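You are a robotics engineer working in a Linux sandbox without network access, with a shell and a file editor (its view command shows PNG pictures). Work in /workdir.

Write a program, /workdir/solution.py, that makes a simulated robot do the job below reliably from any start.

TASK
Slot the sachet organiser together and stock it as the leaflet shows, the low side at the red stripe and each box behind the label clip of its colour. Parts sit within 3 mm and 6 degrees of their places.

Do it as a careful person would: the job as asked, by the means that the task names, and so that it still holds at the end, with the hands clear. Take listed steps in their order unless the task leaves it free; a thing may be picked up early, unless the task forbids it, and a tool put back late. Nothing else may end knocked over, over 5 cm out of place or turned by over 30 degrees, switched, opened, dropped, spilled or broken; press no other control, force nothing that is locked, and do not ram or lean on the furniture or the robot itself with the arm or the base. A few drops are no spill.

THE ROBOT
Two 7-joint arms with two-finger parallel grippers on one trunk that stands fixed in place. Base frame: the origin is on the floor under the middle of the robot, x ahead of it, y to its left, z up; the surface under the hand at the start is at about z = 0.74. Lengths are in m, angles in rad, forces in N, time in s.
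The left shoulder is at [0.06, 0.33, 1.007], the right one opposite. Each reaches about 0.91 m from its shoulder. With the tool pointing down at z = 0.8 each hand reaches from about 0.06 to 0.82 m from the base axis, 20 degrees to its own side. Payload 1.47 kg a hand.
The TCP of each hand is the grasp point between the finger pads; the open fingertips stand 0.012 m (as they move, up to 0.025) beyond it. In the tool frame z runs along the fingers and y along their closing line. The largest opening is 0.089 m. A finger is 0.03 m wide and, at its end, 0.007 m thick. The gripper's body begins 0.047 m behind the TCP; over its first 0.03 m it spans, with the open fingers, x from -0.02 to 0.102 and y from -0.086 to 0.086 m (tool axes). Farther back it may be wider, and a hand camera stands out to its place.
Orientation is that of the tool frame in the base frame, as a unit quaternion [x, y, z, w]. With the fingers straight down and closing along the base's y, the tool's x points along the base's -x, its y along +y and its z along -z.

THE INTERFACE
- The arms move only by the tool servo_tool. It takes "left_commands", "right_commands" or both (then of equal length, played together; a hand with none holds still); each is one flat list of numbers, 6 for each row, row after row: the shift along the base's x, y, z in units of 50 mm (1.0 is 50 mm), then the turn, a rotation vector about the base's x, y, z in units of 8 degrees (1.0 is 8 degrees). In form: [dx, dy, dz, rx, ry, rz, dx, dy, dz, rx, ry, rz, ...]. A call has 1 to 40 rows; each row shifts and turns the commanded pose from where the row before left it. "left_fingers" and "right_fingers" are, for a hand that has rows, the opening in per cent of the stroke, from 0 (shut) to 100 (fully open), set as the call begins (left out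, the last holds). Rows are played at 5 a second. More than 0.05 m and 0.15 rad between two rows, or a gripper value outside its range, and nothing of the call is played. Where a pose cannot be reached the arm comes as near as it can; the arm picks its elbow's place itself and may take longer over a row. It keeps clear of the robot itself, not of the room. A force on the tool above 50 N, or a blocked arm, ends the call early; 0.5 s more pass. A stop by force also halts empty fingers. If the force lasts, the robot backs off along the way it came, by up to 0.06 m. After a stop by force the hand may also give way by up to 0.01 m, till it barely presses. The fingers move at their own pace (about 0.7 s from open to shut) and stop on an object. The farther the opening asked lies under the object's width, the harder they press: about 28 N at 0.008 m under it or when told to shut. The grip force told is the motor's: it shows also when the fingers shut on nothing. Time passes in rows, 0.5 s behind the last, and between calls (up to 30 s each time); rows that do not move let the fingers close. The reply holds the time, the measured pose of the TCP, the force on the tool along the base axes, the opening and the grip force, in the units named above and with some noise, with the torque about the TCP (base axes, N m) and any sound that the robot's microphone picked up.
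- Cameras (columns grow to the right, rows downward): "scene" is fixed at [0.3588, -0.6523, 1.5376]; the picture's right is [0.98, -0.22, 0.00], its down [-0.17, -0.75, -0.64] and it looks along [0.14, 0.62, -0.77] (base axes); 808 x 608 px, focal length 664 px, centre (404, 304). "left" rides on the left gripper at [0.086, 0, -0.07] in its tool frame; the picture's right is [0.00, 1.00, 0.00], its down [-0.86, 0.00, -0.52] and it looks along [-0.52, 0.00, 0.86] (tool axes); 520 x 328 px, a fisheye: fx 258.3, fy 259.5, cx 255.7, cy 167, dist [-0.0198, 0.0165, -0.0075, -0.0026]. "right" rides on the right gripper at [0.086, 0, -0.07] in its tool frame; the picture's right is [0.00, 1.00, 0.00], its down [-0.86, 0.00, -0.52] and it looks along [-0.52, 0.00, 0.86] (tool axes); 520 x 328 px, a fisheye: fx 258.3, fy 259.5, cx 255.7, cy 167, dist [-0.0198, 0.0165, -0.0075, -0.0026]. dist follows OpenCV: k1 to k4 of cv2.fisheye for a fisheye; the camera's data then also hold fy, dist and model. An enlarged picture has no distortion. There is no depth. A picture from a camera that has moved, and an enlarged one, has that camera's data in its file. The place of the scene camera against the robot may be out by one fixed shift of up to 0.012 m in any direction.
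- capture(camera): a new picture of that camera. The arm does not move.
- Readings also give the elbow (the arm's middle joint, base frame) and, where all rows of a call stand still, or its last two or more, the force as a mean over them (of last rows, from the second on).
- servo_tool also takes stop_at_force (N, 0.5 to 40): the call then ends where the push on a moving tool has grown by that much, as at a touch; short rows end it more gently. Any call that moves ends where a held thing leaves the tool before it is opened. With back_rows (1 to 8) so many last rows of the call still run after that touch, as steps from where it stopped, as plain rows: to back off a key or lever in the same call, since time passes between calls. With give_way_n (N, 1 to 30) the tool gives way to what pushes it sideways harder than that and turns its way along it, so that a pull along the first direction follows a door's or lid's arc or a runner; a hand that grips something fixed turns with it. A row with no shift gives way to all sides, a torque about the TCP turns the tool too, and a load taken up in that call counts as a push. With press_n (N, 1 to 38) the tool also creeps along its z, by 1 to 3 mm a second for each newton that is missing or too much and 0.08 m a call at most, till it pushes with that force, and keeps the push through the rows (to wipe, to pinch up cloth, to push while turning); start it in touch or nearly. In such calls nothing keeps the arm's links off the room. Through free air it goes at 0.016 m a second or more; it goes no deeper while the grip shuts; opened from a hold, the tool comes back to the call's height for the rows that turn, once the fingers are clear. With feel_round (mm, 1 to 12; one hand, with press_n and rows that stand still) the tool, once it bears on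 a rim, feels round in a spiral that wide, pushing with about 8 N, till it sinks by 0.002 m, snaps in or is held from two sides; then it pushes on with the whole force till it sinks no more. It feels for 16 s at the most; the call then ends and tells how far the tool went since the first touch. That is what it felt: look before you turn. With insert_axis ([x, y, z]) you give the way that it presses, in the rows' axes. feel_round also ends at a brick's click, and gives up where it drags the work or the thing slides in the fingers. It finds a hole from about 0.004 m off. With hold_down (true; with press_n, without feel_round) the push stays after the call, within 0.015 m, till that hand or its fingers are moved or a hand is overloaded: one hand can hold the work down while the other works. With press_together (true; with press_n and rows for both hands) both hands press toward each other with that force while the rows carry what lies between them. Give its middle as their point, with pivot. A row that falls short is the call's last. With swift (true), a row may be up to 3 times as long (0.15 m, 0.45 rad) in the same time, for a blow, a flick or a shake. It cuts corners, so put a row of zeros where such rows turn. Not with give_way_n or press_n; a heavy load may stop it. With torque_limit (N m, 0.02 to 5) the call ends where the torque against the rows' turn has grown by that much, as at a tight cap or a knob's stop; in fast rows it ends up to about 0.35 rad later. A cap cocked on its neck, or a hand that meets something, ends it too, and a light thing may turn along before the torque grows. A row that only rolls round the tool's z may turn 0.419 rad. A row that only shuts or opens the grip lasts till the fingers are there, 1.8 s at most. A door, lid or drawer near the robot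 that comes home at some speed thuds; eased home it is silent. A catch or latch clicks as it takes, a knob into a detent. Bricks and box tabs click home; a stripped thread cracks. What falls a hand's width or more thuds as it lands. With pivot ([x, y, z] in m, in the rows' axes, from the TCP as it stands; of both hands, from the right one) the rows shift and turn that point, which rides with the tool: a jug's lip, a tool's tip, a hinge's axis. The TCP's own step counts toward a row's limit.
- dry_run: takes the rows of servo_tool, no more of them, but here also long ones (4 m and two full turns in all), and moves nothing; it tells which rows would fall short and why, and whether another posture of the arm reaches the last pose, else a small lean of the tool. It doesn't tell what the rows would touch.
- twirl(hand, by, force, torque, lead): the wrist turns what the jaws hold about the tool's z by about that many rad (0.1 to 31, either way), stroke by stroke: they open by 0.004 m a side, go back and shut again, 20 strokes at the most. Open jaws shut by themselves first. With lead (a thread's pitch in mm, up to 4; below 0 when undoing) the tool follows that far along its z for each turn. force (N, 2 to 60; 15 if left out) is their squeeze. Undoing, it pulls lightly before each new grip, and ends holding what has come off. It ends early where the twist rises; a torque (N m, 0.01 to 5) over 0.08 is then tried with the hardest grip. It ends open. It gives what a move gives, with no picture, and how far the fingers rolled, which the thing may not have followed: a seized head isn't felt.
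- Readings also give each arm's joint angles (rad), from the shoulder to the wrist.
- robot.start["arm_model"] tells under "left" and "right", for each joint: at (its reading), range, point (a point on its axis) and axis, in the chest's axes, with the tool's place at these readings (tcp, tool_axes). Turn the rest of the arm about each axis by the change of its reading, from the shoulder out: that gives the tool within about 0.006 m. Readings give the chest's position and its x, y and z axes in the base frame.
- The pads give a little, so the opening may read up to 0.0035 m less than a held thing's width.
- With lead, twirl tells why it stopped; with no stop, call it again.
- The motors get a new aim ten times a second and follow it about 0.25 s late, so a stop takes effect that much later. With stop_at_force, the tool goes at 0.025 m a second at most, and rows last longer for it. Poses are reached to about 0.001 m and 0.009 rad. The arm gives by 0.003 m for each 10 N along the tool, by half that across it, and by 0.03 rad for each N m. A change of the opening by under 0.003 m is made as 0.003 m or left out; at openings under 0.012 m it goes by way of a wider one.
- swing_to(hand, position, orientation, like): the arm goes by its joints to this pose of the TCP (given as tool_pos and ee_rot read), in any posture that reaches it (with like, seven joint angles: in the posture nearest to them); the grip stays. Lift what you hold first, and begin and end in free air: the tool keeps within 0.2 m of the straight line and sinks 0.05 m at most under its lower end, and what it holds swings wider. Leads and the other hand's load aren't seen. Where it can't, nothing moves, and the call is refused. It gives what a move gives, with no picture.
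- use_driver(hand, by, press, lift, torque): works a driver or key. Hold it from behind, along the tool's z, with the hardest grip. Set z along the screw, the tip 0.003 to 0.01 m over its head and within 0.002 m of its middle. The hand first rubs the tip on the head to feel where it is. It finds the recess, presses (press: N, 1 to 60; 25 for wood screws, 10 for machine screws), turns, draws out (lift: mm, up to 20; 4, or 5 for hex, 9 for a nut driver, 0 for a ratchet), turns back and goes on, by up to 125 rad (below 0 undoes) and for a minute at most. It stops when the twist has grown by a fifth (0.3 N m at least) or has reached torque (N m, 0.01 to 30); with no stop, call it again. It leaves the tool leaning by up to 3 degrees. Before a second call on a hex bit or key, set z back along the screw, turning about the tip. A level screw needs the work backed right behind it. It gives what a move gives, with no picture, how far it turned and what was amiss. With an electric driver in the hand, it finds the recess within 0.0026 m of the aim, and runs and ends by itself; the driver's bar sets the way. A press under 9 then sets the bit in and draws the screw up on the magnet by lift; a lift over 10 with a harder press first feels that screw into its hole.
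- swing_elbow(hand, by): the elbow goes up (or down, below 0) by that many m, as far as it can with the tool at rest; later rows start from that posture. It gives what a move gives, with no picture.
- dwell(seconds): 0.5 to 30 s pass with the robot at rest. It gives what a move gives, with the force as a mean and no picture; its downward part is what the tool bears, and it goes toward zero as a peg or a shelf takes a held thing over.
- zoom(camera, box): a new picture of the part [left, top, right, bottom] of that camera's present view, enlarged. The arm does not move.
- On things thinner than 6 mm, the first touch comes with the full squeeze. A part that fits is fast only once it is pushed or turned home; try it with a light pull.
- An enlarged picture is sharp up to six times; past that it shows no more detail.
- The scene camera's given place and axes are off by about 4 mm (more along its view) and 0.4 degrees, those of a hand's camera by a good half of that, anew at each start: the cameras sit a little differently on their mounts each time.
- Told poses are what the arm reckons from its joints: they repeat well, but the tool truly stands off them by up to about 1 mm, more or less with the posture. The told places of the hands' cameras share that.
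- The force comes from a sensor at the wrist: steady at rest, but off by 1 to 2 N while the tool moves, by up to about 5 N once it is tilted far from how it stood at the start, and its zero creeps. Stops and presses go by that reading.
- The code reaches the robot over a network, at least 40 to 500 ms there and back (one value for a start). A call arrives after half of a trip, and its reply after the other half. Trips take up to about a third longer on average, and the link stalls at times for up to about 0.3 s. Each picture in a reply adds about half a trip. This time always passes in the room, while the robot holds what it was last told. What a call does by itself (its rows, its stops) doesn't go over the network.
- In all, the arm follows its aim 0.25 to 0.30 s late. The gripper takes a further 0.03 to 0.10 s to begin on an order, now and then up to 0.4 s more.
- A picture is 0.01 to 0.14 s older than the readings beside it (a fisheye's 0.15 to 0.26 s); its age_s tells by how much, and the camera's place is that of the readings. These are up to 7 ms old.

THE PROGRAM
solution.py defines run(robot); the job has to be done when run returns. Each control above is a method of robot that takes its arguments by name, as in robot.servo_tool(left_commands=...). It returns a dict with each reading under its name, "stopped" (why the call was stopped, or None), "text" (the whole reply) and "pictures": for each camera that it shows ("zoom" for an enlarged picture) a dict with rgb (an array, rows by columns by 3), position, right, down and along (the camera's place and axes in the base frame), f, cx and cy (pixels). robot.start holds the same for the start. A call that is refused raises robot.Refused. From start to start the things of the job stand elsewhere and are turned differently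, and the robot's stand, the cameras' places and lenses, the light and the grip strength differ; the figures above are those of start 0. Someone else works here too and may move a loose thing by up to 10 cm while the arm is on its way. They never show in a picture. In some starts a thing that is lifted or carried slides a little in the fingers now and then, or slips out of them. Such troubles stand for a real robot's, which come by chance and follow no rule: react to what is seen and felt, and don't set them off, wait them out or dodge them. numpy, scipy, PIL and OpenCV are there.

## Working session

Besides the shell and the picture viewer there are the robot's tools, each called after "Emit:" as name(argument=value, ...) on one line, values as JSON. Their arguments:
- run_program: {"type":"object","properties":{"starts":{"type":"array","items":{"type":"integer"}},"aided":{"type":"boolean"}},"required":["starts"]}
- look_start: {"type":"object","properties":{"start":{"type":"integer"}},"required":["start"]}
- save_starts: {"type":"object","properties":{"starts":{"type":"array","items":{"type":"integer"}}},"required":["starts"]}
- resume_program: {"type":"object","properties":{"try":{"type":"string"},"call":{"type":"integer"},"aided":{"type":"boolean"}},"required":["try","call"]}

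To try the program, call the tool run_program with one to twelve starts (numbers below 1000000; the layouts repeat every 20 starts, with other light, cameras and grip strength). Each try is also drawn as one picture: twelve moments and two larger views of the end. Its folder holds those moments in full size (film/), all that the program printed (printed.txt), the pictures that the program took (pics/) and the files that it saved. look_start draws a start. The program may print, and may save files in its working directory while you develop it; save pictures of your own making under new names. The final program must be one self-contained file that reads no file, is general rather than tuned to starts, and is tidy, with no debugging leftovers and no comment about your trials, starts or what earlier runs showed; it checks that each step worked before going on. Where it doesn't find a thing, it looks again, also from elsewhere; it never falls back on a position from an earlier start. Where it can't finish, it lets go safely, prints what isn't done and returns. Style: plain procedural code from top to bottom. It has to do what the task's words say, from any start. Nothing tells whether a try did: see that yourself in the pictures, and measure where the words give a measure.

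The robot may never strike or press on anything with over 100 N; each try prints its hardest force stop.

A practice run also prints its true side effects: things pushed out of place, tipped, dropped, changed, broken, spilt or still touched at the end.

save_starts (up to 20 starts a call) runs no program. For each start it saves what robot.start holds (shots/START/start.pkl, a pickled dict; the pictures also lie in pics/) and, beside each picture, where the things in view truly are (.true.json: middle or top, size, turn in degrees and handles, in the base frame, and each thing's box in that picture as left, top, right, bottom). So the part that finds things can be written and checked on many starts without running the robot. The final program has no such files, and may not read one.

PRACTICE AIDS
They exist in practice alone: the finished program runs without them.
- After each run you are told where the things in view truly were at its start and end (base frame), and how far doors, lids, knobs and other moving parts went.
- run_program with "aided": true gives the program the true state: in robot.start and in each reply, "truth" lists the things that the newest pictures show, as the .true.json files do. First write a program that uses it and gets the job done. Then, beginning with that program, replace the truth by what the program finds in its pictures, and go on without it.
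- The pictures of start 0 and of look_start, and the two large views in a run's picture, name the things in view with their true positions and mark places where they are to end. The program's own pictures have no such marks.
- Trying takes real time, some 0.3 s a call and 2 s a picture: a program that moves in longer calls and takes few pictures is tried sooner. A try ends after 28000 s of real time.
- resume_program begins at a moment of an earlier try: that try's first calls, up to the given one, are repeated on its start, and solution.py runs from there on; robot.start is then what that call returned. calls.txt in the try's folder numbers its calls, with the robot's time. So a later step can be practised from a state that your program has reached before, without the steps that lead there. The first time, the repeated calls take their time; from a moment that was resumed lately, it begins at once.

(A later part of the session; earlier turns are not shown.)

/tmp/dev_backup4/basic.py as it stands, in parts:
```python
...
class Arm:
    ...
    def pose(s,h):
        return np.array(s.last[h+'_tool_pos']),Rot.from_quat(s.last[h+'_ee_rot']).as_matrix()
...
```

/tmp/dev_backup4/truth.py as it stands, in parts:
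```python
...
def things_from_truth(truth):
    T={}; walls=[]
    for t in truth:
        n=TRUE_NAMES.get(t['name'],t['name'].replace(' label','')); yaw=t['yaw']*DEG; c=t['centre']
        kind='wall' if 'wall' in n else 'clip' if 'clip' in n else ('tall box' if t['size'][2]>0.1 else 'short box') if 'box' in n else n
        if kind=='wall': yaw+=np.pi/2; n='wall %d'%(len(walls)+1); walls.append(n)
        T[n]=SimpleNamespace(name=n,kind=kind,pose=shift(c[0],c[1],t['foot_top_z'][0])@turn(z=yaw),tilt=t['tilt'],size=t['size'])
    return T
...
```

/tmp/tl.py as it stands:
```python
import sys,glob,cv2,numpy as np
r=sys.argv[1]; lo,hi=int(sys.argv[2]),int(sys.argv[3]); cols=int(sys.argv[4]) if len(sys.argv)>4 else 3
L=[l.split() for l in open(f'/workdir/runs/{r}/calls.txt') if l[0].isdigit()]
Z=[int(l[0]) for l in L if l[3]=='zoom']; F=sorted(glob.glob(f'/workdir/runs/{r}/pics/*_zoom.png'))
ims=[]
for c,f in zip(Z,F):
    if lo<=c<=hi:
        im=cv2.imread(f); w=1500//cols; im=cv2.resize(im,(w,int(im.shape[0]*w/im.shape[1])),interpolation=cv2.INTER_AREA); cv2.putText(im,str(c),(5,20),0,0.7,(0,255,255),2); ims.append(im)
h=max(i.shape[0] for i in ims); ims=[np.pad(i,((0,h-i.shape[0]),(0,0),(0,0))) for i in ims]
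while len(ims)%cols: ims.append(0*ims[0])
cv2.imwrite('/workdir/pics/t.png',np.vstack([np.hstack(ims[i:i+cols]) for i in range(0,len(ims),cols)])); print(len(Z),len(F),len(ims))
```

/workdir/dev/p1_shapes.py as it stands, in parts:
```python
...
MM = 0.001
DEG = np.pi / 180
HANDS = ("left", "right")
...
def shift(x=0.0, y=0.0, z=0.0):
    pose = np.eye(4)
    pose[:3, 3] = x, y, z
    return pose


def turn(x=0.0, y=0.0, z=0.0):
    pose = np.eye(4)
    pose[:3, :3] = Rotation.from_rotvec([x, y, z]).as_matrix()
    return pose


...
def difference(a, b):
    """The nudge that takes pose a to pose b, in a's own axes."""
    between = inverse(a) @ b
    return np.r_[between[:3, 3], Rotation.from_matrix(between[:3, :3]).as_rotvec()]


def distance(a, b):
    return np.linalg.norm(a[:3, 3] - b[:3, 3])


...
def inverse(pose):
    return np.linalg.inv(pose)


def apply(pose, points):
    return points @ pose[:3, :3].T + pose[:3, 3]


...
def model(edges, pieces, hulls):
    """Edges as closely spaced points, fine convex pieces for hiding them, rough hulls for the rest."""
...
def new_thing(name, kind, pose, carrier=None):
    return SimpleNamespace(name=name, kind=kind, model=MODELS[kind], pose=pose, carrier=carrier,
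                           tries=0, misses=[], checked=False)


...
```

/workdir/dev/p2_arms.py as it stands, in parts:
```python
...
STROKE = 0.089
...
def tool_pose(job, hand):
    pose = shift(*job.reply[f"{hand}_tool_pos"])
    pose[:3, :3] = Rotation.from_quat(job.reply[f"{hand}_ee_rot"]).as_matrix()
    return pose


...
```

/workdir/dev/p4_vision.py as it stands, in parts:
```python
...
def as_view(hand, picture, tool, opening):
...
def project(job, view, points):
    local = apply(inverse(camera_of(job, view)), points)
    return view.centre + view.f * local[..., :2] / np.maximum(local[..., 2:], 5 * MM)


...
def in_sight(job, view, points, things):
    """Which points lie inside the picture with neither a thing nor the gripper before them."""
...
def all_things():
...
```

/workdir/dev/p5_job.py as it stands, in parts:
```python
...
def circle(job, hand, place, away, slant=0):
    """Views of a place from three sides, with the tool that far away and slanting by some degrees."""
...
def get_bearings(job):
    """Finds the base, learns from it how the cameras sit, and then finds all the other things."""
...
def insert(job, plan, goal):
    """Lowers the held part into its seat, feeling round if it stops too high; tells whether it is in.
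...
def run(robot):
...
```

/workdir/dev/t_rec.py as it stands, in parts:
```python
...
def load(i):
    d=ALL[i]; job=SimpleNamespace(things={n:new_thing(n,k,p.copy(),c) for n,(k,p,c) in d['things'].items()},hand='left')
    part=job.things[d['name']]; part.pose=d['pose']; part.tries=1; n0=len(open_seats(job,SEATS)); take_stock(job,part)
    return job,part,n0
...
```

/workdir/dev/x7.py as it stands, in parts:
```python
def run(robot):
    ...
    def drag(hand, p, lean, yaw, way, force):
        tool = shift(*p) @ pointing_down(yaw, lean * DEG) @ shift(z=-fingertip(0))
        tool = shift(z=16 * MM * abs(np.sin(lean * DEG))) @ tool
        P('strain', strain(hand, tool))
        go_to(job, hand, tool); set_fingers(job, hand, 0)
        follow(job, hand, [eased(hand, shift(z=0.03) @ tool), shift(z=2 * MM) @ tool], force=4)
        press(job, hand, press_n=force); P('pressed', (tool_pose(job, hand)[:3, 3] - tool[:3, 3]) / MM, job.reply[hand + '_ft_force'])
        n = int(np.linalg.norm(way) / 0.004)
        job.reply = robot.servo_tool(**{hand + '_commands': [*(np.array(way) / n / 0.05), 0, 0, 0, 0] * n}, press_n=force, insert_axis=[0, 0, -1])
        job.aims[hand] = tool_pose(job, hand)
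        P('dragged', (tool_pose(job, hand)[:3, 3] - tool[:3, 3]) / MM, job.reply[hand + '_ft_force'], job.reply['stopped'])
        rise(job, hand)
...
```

View /workdir/pics/t.png

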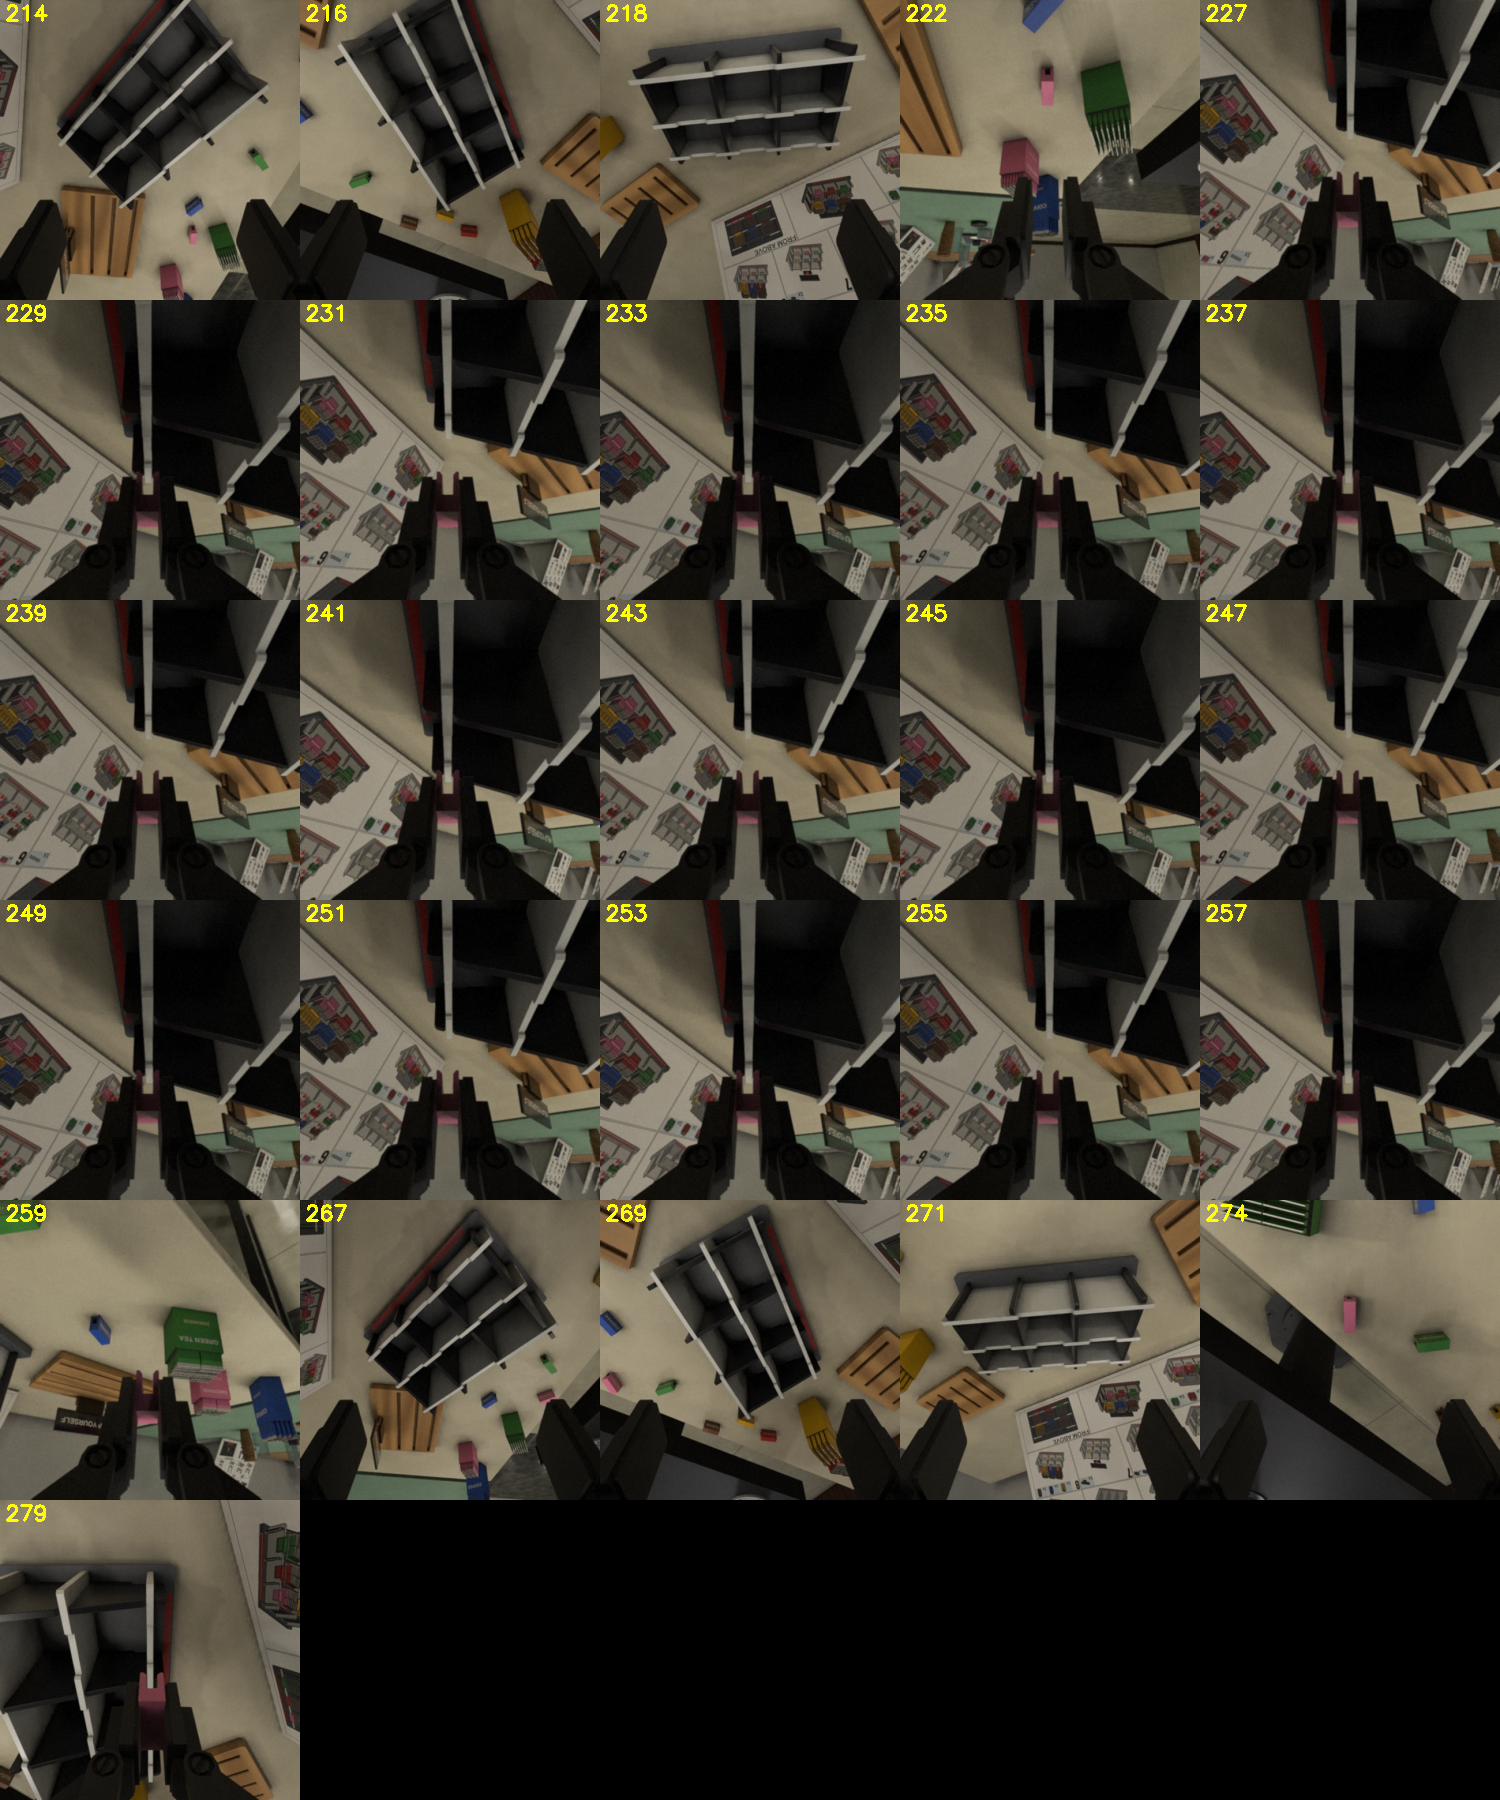

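```bash
cd /workdir; python3 /tmp/tl.py 027_start214 385 500 6
```

```text
147 147 36
```

View /workdir/pics/t.png

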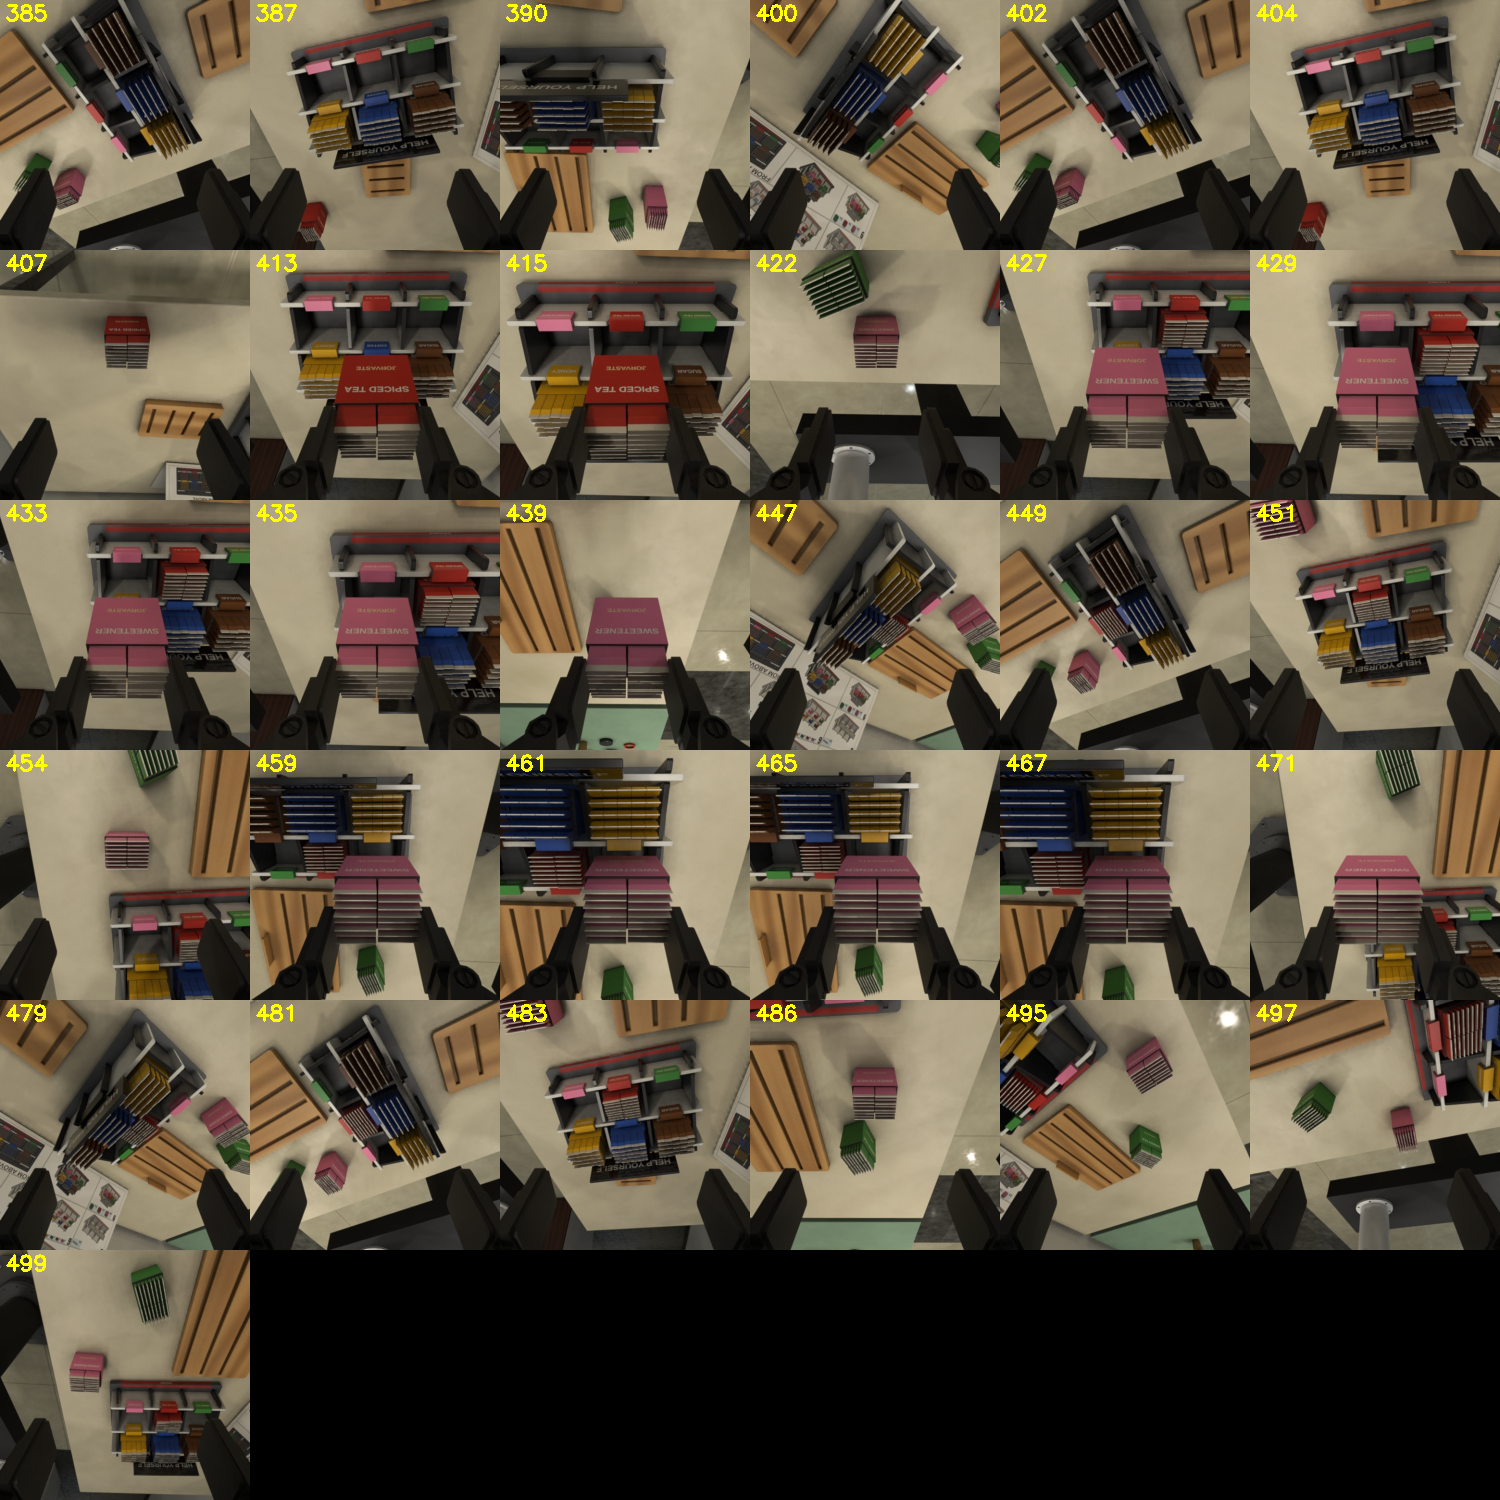

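```bash
cd /workdir; ls runs | tail -40 | tr '\n' ' '; echo; for f in runs/0[12]*/log.txt; do awk -v f=$f '/ pick [a-z]+ box/{b=$3" "$5" "$9$10$11" lean"$13} /insert = /{ if (b!="") print f, b, $0; } / pick (wall|[a-z]+ rail|[a-z]+ clip|header)/{b=""}' $f; done | sed 's/runs.//; s/.log.txt//' | cut -c1-170 | tail -90
```

```text
010_start33 010_start36 010_start39 010_start40 010_start52 011_start8 012_start8 013_start41 014_start41 015_start41 016_start41 016_start42 016_start43 016_start44 016_start45 016_start47 016_start48 016_start50 017_start66 017_start70 017_start72 017_start79 018_start101 018_start102 019_start103 019_start104 020_start122 020_start125 021_start123 021_start127 021_start132 021_start134 022_start0 023_start0 024_start146 024_start152 025_start152 026_start152 027_start214 027_start216 
017_start72 blue left [-0.0. leanlean  822  insert = True h 0.7  [-1.4  1.3  5.1]
017_start72 brown right [-0.0. leanlean  862  insert = True h 1.0 (0.2 0.5 0.0|0.4) [0.2 0.6 4.5]
017_start72 yellow left [-0.0. leanlean  905  insert = True h 1.1  [-0.4  0.2  4.9]
017_start72 red left [-0.-4.88.] lean10  957  insert = True h 0.5 (0.3 0.5 -0.0|0.2) [0.2 1.1 5.9]
017_start72 green left [-0.-1.87.] lean20  994  insert = True h 0.3 (0.0 0.3 -0.0|0.2) [-0.1  1.1  5.2]
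017_start72 pink left [-0.-4.88.] lean10 1032  insert = True h 0.1 (-1.1 0.4 -0.0|0.2) [0.  1.  4.8]
017_start79 blue left [-0.-7. leanlean  719  insert = True h 0.6  [-1.  -0.4  5. ]
017_start79 yellow right [-0.0. leanlean  758  insert = True h 1.0  [-1.1 -0.1  4.6]
017_start79 brown right [-0.0. leanlean  794  insert = True h 1.3 (-1.2 -0.0 0.0|-0.6) [-1.  -0.2  4.7]
017_start79 green right [-0.-12. leanlean  880  insert = True h 0.8 (0.1 1.0 0.0|0.4) [-0.7 -0.4  5.6]
017_start79 red right [-0.-4.84.] lean-10  916  insert = True h 0.0 (-1.4 0.6 0.0|0.4) [-0.7 -0.3  4.1]
017_start79 pink right [-0.4.84.] lean-10  950  insert = True h 0.4 (0.9 -1.1 0.0|0.4) [-1.8 -0.2  6.6]
019_start103 brown right [-0.-4. leanlean 1086  insert = True h 0.0 (-2.2 0.5 0.0|0.6) [-1.2 -0.2  4.3]
019_start103 yellow right [-0.4. leanlean 1165  insert = True h 3.4  [-2.2 -0.6  6.4]
019_start103 pink right [-0.-15. leanlean 1198  insert = True h 0.2 (-0.7 0.9 -0.0|0.5) [ 0.  -0.4  5.5]
019_start103 red right [-0.-4.84.] lean-10 1230  insert = True h 0.7 (-1.0 0.1 0.0|1.6) [-1.1 -1.4  5.8]
019_start103 green right [-0.-4.84.] lean10 1472  insert = True h 0.3 (-1.4 -0.7 -0.0|0.6) [-0.5 -0.1  6.4]
019_start104 yellow right [-0.0. leanlean 1155  insert = True h 0.4  [-0.7 -0.7  5. ]
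019_start104 brown right [-0.-4. leanlean 1194  insert = False h 33.1 (-0.0 -0.1 30.0|0.0) tilt 8 [ 1.8 -0.5  4.6]
019_start104 brown right [-0.-4. leanlean 1268  insert = False h 72.5 (0.6 -2.7 69.0|0.1) tilt 4 [-2.3 -1.   6. ]
019_start104 brown right [-0.-4. leanlean 1287  insert = False h 72.4 (0.0 -0.6 70.0|0.1) tilt 2 [-0.6 -0.7  4.3]
019_start104 brown right [-0.-4. leanlean 1338  insert = False h 33.3 (0.2 0.6 30.0|0.1) tilt 7 [ 1.9 -0.8  5.1]
019_start104 brown right [-0.-4. leanlean 1358  insert = False h 84.6 (0.1 4.6 81.0|-0.6) tilt 8 [ 2.9 -0.3  4.5]
019_start104 brown right [-0.-4. leanlean 1410  insert = False h 33.4 (1.1 0.6 30.0|-0.9) tilt 7 [ 2.6 -0.2  5. ]
019_start104 brown right [-0.-4. leanlean 1485  insert = False h 31.8 (0.2 -0.5 31.0|0.2) tilt 5 [ 1.1 -0.9  4.8]
019_start104 green right [0.12. leanlean 1568  insert = True h 0.5 (0.5 1.0 0.0|0.2) [-1.7 -0.8  6. ]
019_start104 pink left [-0.8.85.] lean0 1897  insert = False h 21.9 (-0.3 -1.0 22.0|0.3) [-1.1  0.1  6.4]
019_start104 pink left [-0.8.85.] lean0 1918  insert = False h 21.6 (-0.3 -1.9 22.0|0.2) [-0.3  0.2  6. ]
019_start104 pink left [-0.8.85.] lean0 1975  insert = False h 22.4 (-0.3 2.0 22.0|0.2) [-0.3 -0.1  6. ]
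019_start104 pink left [-0.8.85.] lean0 1996  insert = False h 22.4 (-1.3 0.8 22.0|-0.8) [ 0.3 -0.2  5. ]
019_start104 pink left [-0.8.85.] lean0 2053  insert = False h 27.1 (-0.4 1.0 21.0|0.2) tilt 2 [-0.7 -0.2  5.3]
019_start104 pink left [-0.8.85.] lean0 2073  insert = False h 26.7 (-0.2 -0.1 21.0|0.2) tilt 1 [-1.1  0.2  6.4]
019_start104 pink left [-0.8.85.] lean0 2130  insert = False h 24.9 (-0.4 0.7 21.0|-0.7) tilt 1 [-0.7 -0.1  5.7]
019_start104 pink left [-0.8.85.] lean0 2150  insert = False h 24.6 (-0.4 0.9 21.0|0.2) tilt 1 [-1.4  0.1  6.1]
019_start104 pink left [-0.8.85.] lean0 2206  insert = False h 22.0 (-0.3 -0.1 22.0|-0.8) [-0.5 -0.2  4.6]
019_start104 pink left [-0.8.85.] lean0 2226  insert = False h 21.8 (-0.5 -0.3 21.0|-0.8) [-1.3 -0.3  4.8]
019_start104 pink left [-0.8.85.] lean0 2282  insert = False h 22.2 (0.1 2.5 22.0|0.2) [-1.2 -0.2  5.9]
019_start104 pink left [-0.8.85.] lean0 2301  insert = False h 22.0 (-0.2 0.8 22.0|0.3) [-1.5 -0.2  5.8]
020_start122 yellow right [-0.0. leanlean  612  insert = True h 0.2  [-0.8 -0.1  4.6]
020_start122 blue left [-0.0. leanlean  648  insert = True h 1.0  [-0.3 -0.4  3.7]
020_start122 brown right [-0.0. leanlean  685  insert = True h 1.1 (0.2 -0.3 0.0|0.5) [-1.  -0.2  3.9]
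020_start122 red right [-0.-12. leanlean  736  insert = True h 0.9 (0.1 1.4 0.0|0.5) [-0.5 -0.5  5.1]
020_start122 pink left [-0.-4.84.] lean-10  776  insert = True h 0.5 (0.1 -1.8 0.0|-0.2) [-0.4  0.1  5.3]
020_start122 green left [-0.-4.84.] lean-10  814  insert = True h 0.9 (-0.5 0.8 0.0|-0.2) [-1.3  0.4  6.1]
020_start125 brown right [-0.-4. leanlean  689  insert = True h 1.0 (0.6 -1.8 0.0|-1.4) [ 0.6 -0.3  4. ]
020_start125 blue left [-0.0. leanlean  724  insert = True h 0.6  [-1.2  1.8  5.9]
020_start125 yellow left [-0.0. leanlean  753  insert = True h 0.6  [-0.5  1.1  4.1]
020_start125 yellow left [-0.-11. leanlean 1689  insert = False h 86.3  [1.5 1.7 4.5]
020_start125 yellow left [-0.-11. leanlean 1708  insert = False h 92.1  [2.4 1.  4.8]
021_start123 brown right [-0.-4. leanlean  696  insert = True h 0.4 (-1.6 -0.8 0.0|1.1) track [-1.4  0.6  0.4  0.3 -0.  -0.3]
021_start123 blue left [-0.-8. leanlean  732  insert = True h 7.0  track [-0.3 -0.   7.   0.1  0.   0.1]
021_start123 yellow left [-0.-8. leanlean  769  insert = True h 0.6  track [-0.1  1.6  0.6 -0.1 -0.  -0.1]
021_start123 yellow left [-0.0. leanlean  810  insert = True h -0.1  track [ 0.2  1.1 -0.1  0.2  0.2 -0.2]
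021_start123 pink right [-0.-16. leanlean  862  insert = True h 0.2 (-0.2 -0.1 0.0|0.1) track [-0.8  2.1  0.2  0.1  0.3  0.1]
021_start123 green left [-0.8.85.] lean0  951  insert = True h -0.1 (-0.9 0.4 0.0|0.0) track [-0.6 -0.1 -0.1  0.1 -0.1  0.2]
021_start123 red right [-0.-12. leanlean  990  insert = True h 1.1 (0.4 -1.7 -0.0|-0.9) track [ 0.1 -0.1  1.1  0.3  0.   0.1]
021_start127 blue left [-0.-4. leanlean  852  insert = True h 0.6  track [-0.1 -1.3  0.6 -0.3  0.1  0.1]
021_start127 brown right [-0.-8. leanlean  895  insert = True h 0.3 (0.7 2.6 0.0|-0.6) track [ 0.3  1.1  0.3 -0.   0.   0.1]
021_start127 yellow right [-0.-8. leanlean  932  insert = True h 0.3  track [ 0.4  0.8  0.3 -0.  -0.2  0.1]
021_start127 brown right [-0.0. leanlean  978  insert = True h -0.1 (1.3 -1.1 -0.0|0.4) track [ 0.9  0.3 -0.1 -0.2 -0.2  0.1]
021_start127 red right [-0.-12. leanlean 1032  insert = True h 0.6 (1.1 -1.4 -0.0|0.4) track [ 0.4 -0.4  0.6 -0.1  0.1  0.2]
021_start127 green right [-0.12.85.] lean-10 1078  insert = True h 0.5 (-0.2 -1.5 0.0|0.5) track [-0.1 -1.4  0.5  0.1 -0.1  0.2]
021_start127 pink right [-0.-12. leanlean 1125  insert = True h 0.6 (1.2 -0.8 -0.0|0.4) track [1.4 0.3 0.6 0.1 0.  0.2]
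021_start134 brown right [-0.4. leanlean  794  insert = True h 0.6 (1.0 -0.2 0.0|0.1) track [ 0.6 -0.7  0.6 -0.3  0.  -0.1]
021_start134 blue left [-0.-8. leanlean  834  insert = True h 0.5  track [ 0.   0.8  0.5  0.3 -0.  -0.3]
021_start134 yellow left [-0.-8. leanlean  874  insert = True h 0.6  track [-1.1 -0.2  0.6  0.2 -0.  -0. ]
021_start134 yellow left [-0.0. leanlean  923  insert = True h 0.9  track [-1.3  0.3  0.9 -0.1  0.4 -0.2]
021_start134 red left [-0.12.85.] lean-10  987  insert = True h 0.6 (0.6 0.3 0.0|-0.1) track [ 0.3 -1.9  0.6 -0.2  0.3  0.3]
021_start134 pink left [-0.-12. leanlean 1026  insert = True h 0.4 (-0.3 0.2 0.0|-0.1) track [-0.3  0.8  0.4  0.2  0.1  0. ]
021_start134 green left [-0.-12. leanlean 1064  insert = True h 0.5 (-1.7 0.4 0.0|0.0) track [-1.4  0.3  0.5  0.2  0.2 -0. ]
024_start146 brown right [-0.-0. leanlean  850  insert = True h 0.4 (-0.3 -1.0 0.0|-0.7) track [-0.4 -0.9  0.4  0.1  0.2 -0.2]
024_start146 blue left [-0.-4. leanlean  885  insert = True h 0.3  track [-0.4  0.1  0.3  0.  -0.2 -0. ]
024_start146 yellow right [-0.-8. leanlean  923  insert = True h 0.4  track [ 0.2 -0.7  0.4 -0.   0.   0.2]
024_start146 yellow left [-0.0. leanlean  978  insert = True h 0.6  track [-0.4 -0.4  0.6 -0.   0.   0. ]
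024_start146 red right [-0.-4.89.] lean10 1036  insert = True h 0.3 (0.0 -1.1 0.0|0.4) track [-0.1  0.3  0.3  0.1 -0.1  0. ]
024_start146 green left [-0.-8.84.] lean-20 1078  insert = True h -0.1 (-1.0 0.0 0.0|-0.1) track [-1.  -0.4 -0.1 -0.1  0.2  0.2]
024_start146 pink left [-0.-12. leanlean 1117  insert = True h -0.2 (0.1 -0.6 0.0|-0.1) track [-0.  -0.7 -0.2 -0.3 -0.  -0.3]
```

```bash
cd /workdir; sed -n 425,470p runs/027_start214/calls.txt | tr '\n' ';'; python3 - <<'E'
import glob,cv2,numpy as np
r='027_start214'
L=[l.split() for l in open(f'/workdir/runs/{r}/calls.txt') if l[0].isdigit()]
Z=[int(l[0]) for l in L if l[3]=='zoom']; F=dict(zip(Z,sorted(glob.glob(f'/workdir/runs/{r}/pics/*_zoom.png'))))
ims=[]
for c in (415,429,435,451,461,467):
    im=cv2.imread(F[c]); im=np.uint8(255*(im/255.)**0.6); cv2.putText(im,str(c),(5,20),0,0.7,(0,255,255),2); ims.append(im)
cv2.imwrite('pics/t.png',np.vstack([np.hstack(ims[:3]),np.hstack(ims[3:])])); print(ims[0].shape)
E
```

```text
425 1118.7 s servo_tool;426 1123.3 s servo_tool;427 1123.5 s zoom;428 1129.8 s servo_tool;429 1130.1 s zoom;430 1135.9 s servo_tool;431 1142.9 s servo_tool;432 1144.5 s servo_tool;433 1144.7 s zoom;434 1150.7 s servo_tool;435 1151.0 s zoom;436 1156.6 s servo_tool;437 1163.5 s servo_tool;438 1174.7 s servo_tool;439 1175.0 s zoom;440 1182.6 s servo_tool;441 1184.8 s servo_tool;442 1187.6 s servo_tool;443 1189.2 s servo_tool;444 1191.2 s servo_tool;445 1192.9 s swing_to;446 1194.1 s servo_tool;447 1194.4 s zoom;448 1197.3 s swing_to;449 1197.6 s zoom;450 1200.5 s swing_to;451 1200.8 s zoom;452 1208.7 s swing_to;453 1209.9 s servo_tool;454 1210.2 s zoom;455 1212.0 s servo_tool;456 1217.8 s servo_tool;457 1219.7 s servo_tool;458 1226.9 s servo_tool;459 1227.1 s zoom;460 1231.2 s servo_tool;461 1231.5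 s zoom;462 1236.2 s servo_tool;463 1244.2 s servo_tool;464 1245.8 s servo_tool;465 1246.2 s zoom;466 1250.1 s servo_tool;467 1250.4 s zoom;468 1255.1 s servo_tool;469 1263.1 s servo_tool;470 1274.0 s servo_tool;(520, 520, 3)
```

View /workdir/pics/t.png

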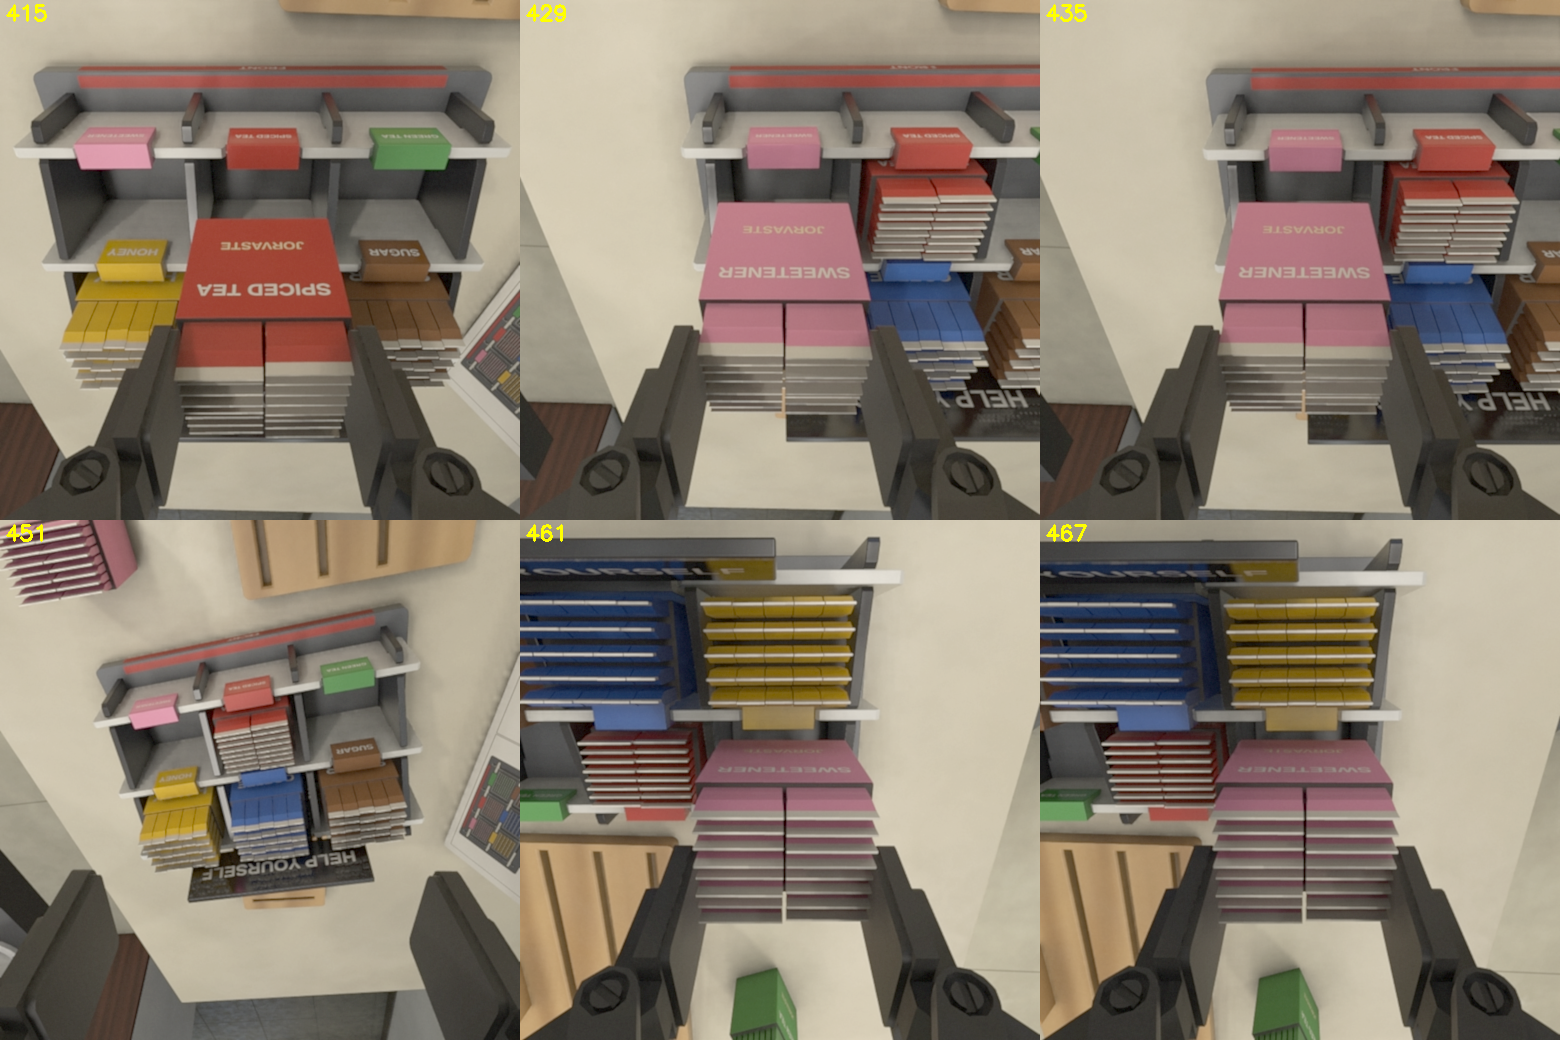

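Emit:
save_starts(starts=[214,216])

```text
shots/214: start.pkl, pics/000_scene.true.json, pics/000_right.true.json, pics/000_left.true.json
shots/216: start.pkl, pics/000_scene.true.json, pics/000_right.true.json, pics/000_left.true.json
```

```bash
cd /workdir; cat dev/vis.py; cat dev/t_plan.py | head -60; cat runs/027_start214/pics/000_left.json
```

```text
import sys,time,pickle; sys.path.insert(0,'/workdir/dev')
from data import *; from tile import tile
def PARTS(*n): return ''.join(open(f'/workdir/dev/{p}.py').read() for p in n)
exec(PARTS('p1_shapes','p2_arms','p3_plans','p4_vision','p4b_fallen','truth'))
def mk(v): 
    w=as_view(v['hand'],v,v['tool'],v['opening']); w.tag=v['tag']; w.rgb=v['rgb']; return w
def newjob(): return SimpleNamespace(mounts={h:np.eye(4) for h in HANDS},casts={},table=0.74,things={},hand='left')
def draw(job,view,members,others=(),k=1,img=None,c=(0,255,0),gain=1.3):
    if img is None: img=cv2.resize(np.clip(view.rgb*float(gain),0,255).astype(np.uint8),None,fx=k,fy=k,interpolation=cv2.INTER_CUBIC)
    P=np.concatenate([apply(t.pose,t.model.points) for t in members]); P=P[in_sight(job,view,P,list(members)+list(others)+[view.gripper])]
    for u in (project(job,view,P)+0.5)*k: img[int(u[1]),int(u[0])]=c
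    return img
def rec(run,n):
    v=pickle.load(open(f'/workdir/runs/{run}/v/{n:03d}.pkl','rb')); w=mk(v); st=v['state']; job=newjob()
    job.mounts,job.casts,job.filled,job.hand=st['mounts'],st['casts'],st['filled'],st['hand']
    job.things={k:new_thing(k,kind,pose,c) for k,(kind,pose,c) in st['things'].items()}
    w.truth=things_from_truth(v['truth']) if v['truth'] else {}; w.raw=v
    return job,w
import json,glob,time,pickle,os,sys
exec(''.join(open(f'/workdir/dev/{p}.py').read() for p in ('p1_shapes','p2_arms','p3_plans','p4_vision','truth')))
def layout(st):
    for s in (st+40,st+20,st):
        if os.path.exists(f'/tmp/lay{s}.pkl'):
            try:
                L=pickle.load(open(f'/tmp/lay{s}.pkl','rb'))[0]
                T={n:new_thing(n,k,p,c) for n,(k,p,c) in L.items()}
                if len(T)==23 and all(abs(t.pose[0,3])<2 for t in T.values()): return T,'found'
            except Exception as e: pass
    for f in glob.glob(f'shots/{st}/pics/*scene.true.json'):
        d=json.load(open(f)); d=d if isinstance(d,list) else d.get('things',d)
    T=things_from_truth(d); add_racks(T)
    for n,k,p in (('blue clip','clip',(0.33,0.1)),('yellow clip','clip',(0.33,-0.1)),('blue box','tall box',(0.4,0.55)),('yellow box','tall box',(0.35,-0.3))):
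        T[n]=SimpleNamespace(name=n,kind=k,pose=shift(*p,0.74)@turn(z=st))
    return {n:new_thing(n,t.kind,t.pose) for n,t in T.items()},'truth'
if __name__=='__main__':
  for st in [int(x) for x in sys.argv[1:]] or range(20):
    T,how=layout(st)
    job=SimpleNamespace(things=T,hand='right',filled={}); out=[]; t0=time.time(); B=T['base'].pose
    for step in STEPS:
        todo=list(step)
        while todo:
            plans={}
            for name in todo:
                part=T[name.replace('slot','wall')]; g=B@SEATS[name]
                plans[name]=choose(job,part,'base',[g] if part.kind=='wall' else [g,g@turn(z=np.pi)])
            name=max(plans,key=lambda n:plans[n].cost); b=plans[name]; todo.remove(name); b.part.pose=B@SEATS[name]
            if b.cost==np.inf: out.append(name+':NONE')
            else:
                job.hand=b.hand
                if b.cost>7: out.append('%s:%.0f%s'%(name,b.cost,'' if b.way=='directly' else '/'+b.way))
    print(st,how,'(%.3f %.3f %.0f)'%(B[0,3],B[1,3],heading(B)/DEG),'%.1fs'%(time.time()-t0),' '.join(out),flush=True)
{"position": [0.389, 0.2434, 1.0662], "right": [-0.0024, 1.0, 0.0001], "down": [0.8549, 0.002, 0.5187], "along": [0.5187, 0.0013, -0.8549], "f": 258.3, "cx": 255.7, "cy": 167.0, "fy": 259.5, "dist": [-0.0198, 0.0165, -0.0075, -0.0026], "model": "fisheye", "age_s": 0.248}
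```

```bash
cd /workdir; cat > dev/replay.py <<'E'
import sys,glob,json,pickle,time; sys.path.insert(0,'/workdir/dev')
from PIL import Image
exec(''.join(open(f'/workdir/dev/{p}.py').read() for p in ('p1_shapes','p2_arms','p3_plans','p4_vision','p4b_fallen','p5_job','truth')))
def cam(p):
    T=np.eye(4); T[:3]=np.column_stack([p[k] for k in ('right','down','along','position')]); return T
def tp(r,h):
    T=shift(*r[h+'_tool_pos']); T[:3,:3]=Rotation.from_quat(r[h+'_ee_rot']).as_matrix(); return T
class Mock:
    class Refused(Exception): pass
    def __init__(s,run):
        s.run=run; s.start=pickle.load(open('/workdir/shots/%s/start.pkl'%run.split('start')[1],'rb'))
        s.L=[l.split() for l in open(f'/workdir/runs/{run}/calls.txt') if l[0].isdigit()]
        Z=[int(l[0]) for l in s.L if l[3]=='zoom']; s.F=dict(zip(Z,sorted(glob.glob(f'/workdir/runs/{run}/pics/*_zoom.png'))))
        s.pose={h:tp(s.start,h) for h in HANDS}; s.K={h:inverse(s.pose[h])@cam(s.start['pictures'][h]) for h in HANDS}; s.w={h:0.089 for h in HANDS}; s.n=0
    def pic(s,n):
        p=json.load(open(s.F[n][:-3]+'json')); p['rgb']=np.array(Image.open(s.F[n]).convert('RGB')); return p
    def view(s,n,hand,w):
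        p=s.pic(n); v=as_view(hand,p,cam(p)@inverse(s.K[hand]),w); v.rgb=p['rgb']; v.n=n; return v
    def reply(s,kind,h):
        s.n+=1; assert s.L[s.n-1][3]==kind,(s.n,kind)
        if s.n+1 in s.F:
            T=cam(s.pic(s.n+1))@inverse(s.K[h])
            if distance(T,s.pose[h])<0.01: s.pose[h]=T
            else: print('off',s.n,distance(T,s.pose[h]))
        r={'stopped':None}
        for h in HANDS: r[h+'_tool_pos']=s.pose[h][:3,3]; r[h+'_ee_rot']=Rotation.from_matrix(s.pose[h][:3,:3]).as_quat(); r[h+'_width']=s.w[h]
        return r
    def swing_to(s,hand,position,orientation,like):
        s.pose[hand]=tp({'a_tool_pos':position,'a_ee_rot':orientation},'a'); return s.reply('swing_to',hand)
    def servo_tool(s,**k):
        h='left' if 'left_commands' in k else 'right'; T=s.pose[h].copy()
        for r in np.reshape(k[h+'_commands'],(-1,6)): T[:3,3]+=r[:3]*0.05; T[:3,:3]=turn(*r[3:]*8*DEG)[:3,:3]@T[:3,:3]
        s.pose[h]=T
        if h+'_fingers' in k: s.w[h]=k[h+'_fingers']*STROKE/100
        return s.reply('servo_tool',h)
    def zoom(s,camera,box):
        s.n+=1; return {'pictures':{'zoom':s.pic(s.n)}}
def bearings(run):
    f=f'/tmp/bear_{run}.pkl'; robot=Mock(run)
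    job=SimpleNamespace(robot=robot,reply=robot.start,things=all_things(),hand='left',aims={},casts={},mounts={h:np.eye(4) for h in HANDS})
    job.aims={h:tool_pose(job,h) for h in HANDS}
    try:
        job.mounts,job.casts,T=pickle.load(open(f,'rb')); job.things={k:new_thing(k,*v) for k,v in T.items()}
    except FileNotFoundError:
        get_bearings(job); pickle.dump((job.mounts,job.casts,{k:(t.kind,t.pose,t.carrier) for k,t in job.things.items()}),open(f,'wb'))
    return job
def draw(job,view,members,others=(),k=1,img=None,c=(0,255,0)):
    if img is None: img=cv2.resize(np.uint8(255*(view.rgb/255.)**0.6),None,fx=k,fy=k,interpolation=cv2.INTER_CUBIC)
    P=np.concatenate([apply(t.pose,t.model.points) for t in members]); P=P[in_sight(job,view,P,list(members)+list(others)+[view.gripper])]
    for u in (project(job,view,P)+0.5)*k: cv2.circle(img,(int(u[0]),int(u[1])),1,c,-1)
    return img
if __name__=='__main__':
    import cProfile,pstats
    pr=cProfile.Profile(); pr.enable(); job=bearings(sys.argv[1]); pr.disable()
    print({h:(difference(np.eye(4),job.mounts[h])/([MM]*3+[DEG]*3)).round(2) for h in HANDS})
    d=json.load(open('/workdir/shots/%s/pics/000_scene.true.json'%sys.argv[1].split('start')[1])); d=d if isinstance(d,list) else d.get('things',d)
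    T=things_from_truth(d)
    for n,t in T.items():
        if t.kind!='wall': print(n,((job.things[n].pose-t.pose)[:3,3]/MM).round(1),end='; ')
    pstats.Stats(pr).sort_stats('tottime').print_stats(14)
E
export OMP_NUM_THREADS=1; (python3 dev/replay.py 027_start214 > /tmp/a.txt 2>&1 &  python3 dev/replay.py 027_start216 > /tmp/b.txt 2>&1; wait); cut -c1-900 /tmp/a.txt /tmp/b.txt
```

```text
{'left': array([-0.97, -1.14, -0.63,  0.1 , -0.15, -0.11]), 'right': array([ 4.47, -0.36,  0.43,  0.05, -0.19, -0.13])}
base [-0.2  0.2 -0. ]; low rail [-0.2  0.5  0. ]; medium rail [-0.3  0.4  0. ]; tall rail [-0.3  0.3  0. ]; green clip [-0.3  0.1  0. ]; green box [0.5 0.2 0. ]; red clip [-1.2 -0.2  0. ]; red box [ 0.3 -0.9  0. ]; pink clip [-0.9  0.   0. ]; pink box [0.3 0.8 0. ]; brown clip [-1.1  0.2  0. ]; brown box [-0. -2.  0.];          5444697 function calls (5444230 primitive calls) in 59.886 seconds

   Ordered by: internal time
   List reduced from 727 to 14 due to restriction <14>

   ncalls  tottime  percall  cumtime  percall filename:lineno(function)
     2160   18.630    0.009   18.630    0.009 {filter2D}
   186796   16.318    0.000   16.318    0.000 {method 'reduce' of 'numpy.ufunc' objects}
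     1893    4.555    0.002   20.420    0.011 <string>:836(in_sight)
       86    4.179    0.049    6.613    0.077 <string>:967(best_nudge)
     7835    1.985    0.000    1.985    0.000 {remap}
     1893    1.760    0.001   25.827    0.014 <string>:932(edge_profiles)
   176994    1.161    0.000    1.161    0.000 <string>:66(apply)
    31229    1.098    0.000    2.059    0.000 <string>:827(project)
     6302    0.960    0.000    0.966    0.000 {built-in method numpy.array}
    38618    0.808    0.000    0.808    0.000 {method 'take' of 'numpy.ndarray' objects}
       56    0.798    0.014   20.743    0.370 <string>:910(best_places)
   183901    0.601    0.000    0.601    0.000 {method 'astype' of 'numpy.ndarray' objects}


{'left': array([ 1.24,  2.52,  1.01, -0.13,  0.01,  0.02]), 'right': array([-1.28, -0.81,  0.55, -0.07,  0.18,  0.11])}
base [ 0.7 -0.2  0. ]; low rail [-0.3 -0.5  0. ]; medium rail [-0.4 -0.   0. ]; tall rail [-0.5 -0.5  0. ]; green clip [ 0.2 -0.2  0. ]; green box [0.7 0.4 0. ]; red clip [ 0.5 -0.3  0. ]; red box [1.2 0.4 0. ]; pink clip [-0.6 -0.4  0. ]; pink box [-1.4 -0.6  0. ]; brown clip [0.4 0.2 0. ]; brown box [1.5 1.3 0. ];          4645829 function calls (4645362 primitive calls) in 54.082 seconds

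   Ordered by: internal time
   List reduced from 727 to 14 due to restriction <14>

   ncalls  tottime  percall  cumtime  percall filename:lineno(function)
     1980   16.941    0.009   16.941    0.009 {filter2D}
   159013   15.079    0.000   15.079    0.000 {method 'reduce' of 'numpy.ufunc' objects}
     1602    4.007    0.003   18.507    0.012 <string>:836(in_sight)
       73    3.476    0.048    5.498    0.075 <string>:967(best_nudge)
     6258    1.969    0.000    1.969    0.000 {remap}
     1602    1.601    0.001   23.399    0.015 <string>:932(edge_profiles)
   152007    1.069    0.000    1.069    0.000 <string>:66(apply)
    26846    1.055    0.000    1.943    0.000 <string>:827(project)
     5696    0.786    0.000    0.792    0.000 {built-in method numpy.array}
    32833    0.683    0.000    0.683    0.000 {method 'take' of 'numpy.ndarray' objects}
       55    0.663    0.012   18.744    0.341 <string>:910(best_places)
   157366    0.518    0.000    0.518    0.000 {method 'astype' of 'numpy.ndarray' objects}
```

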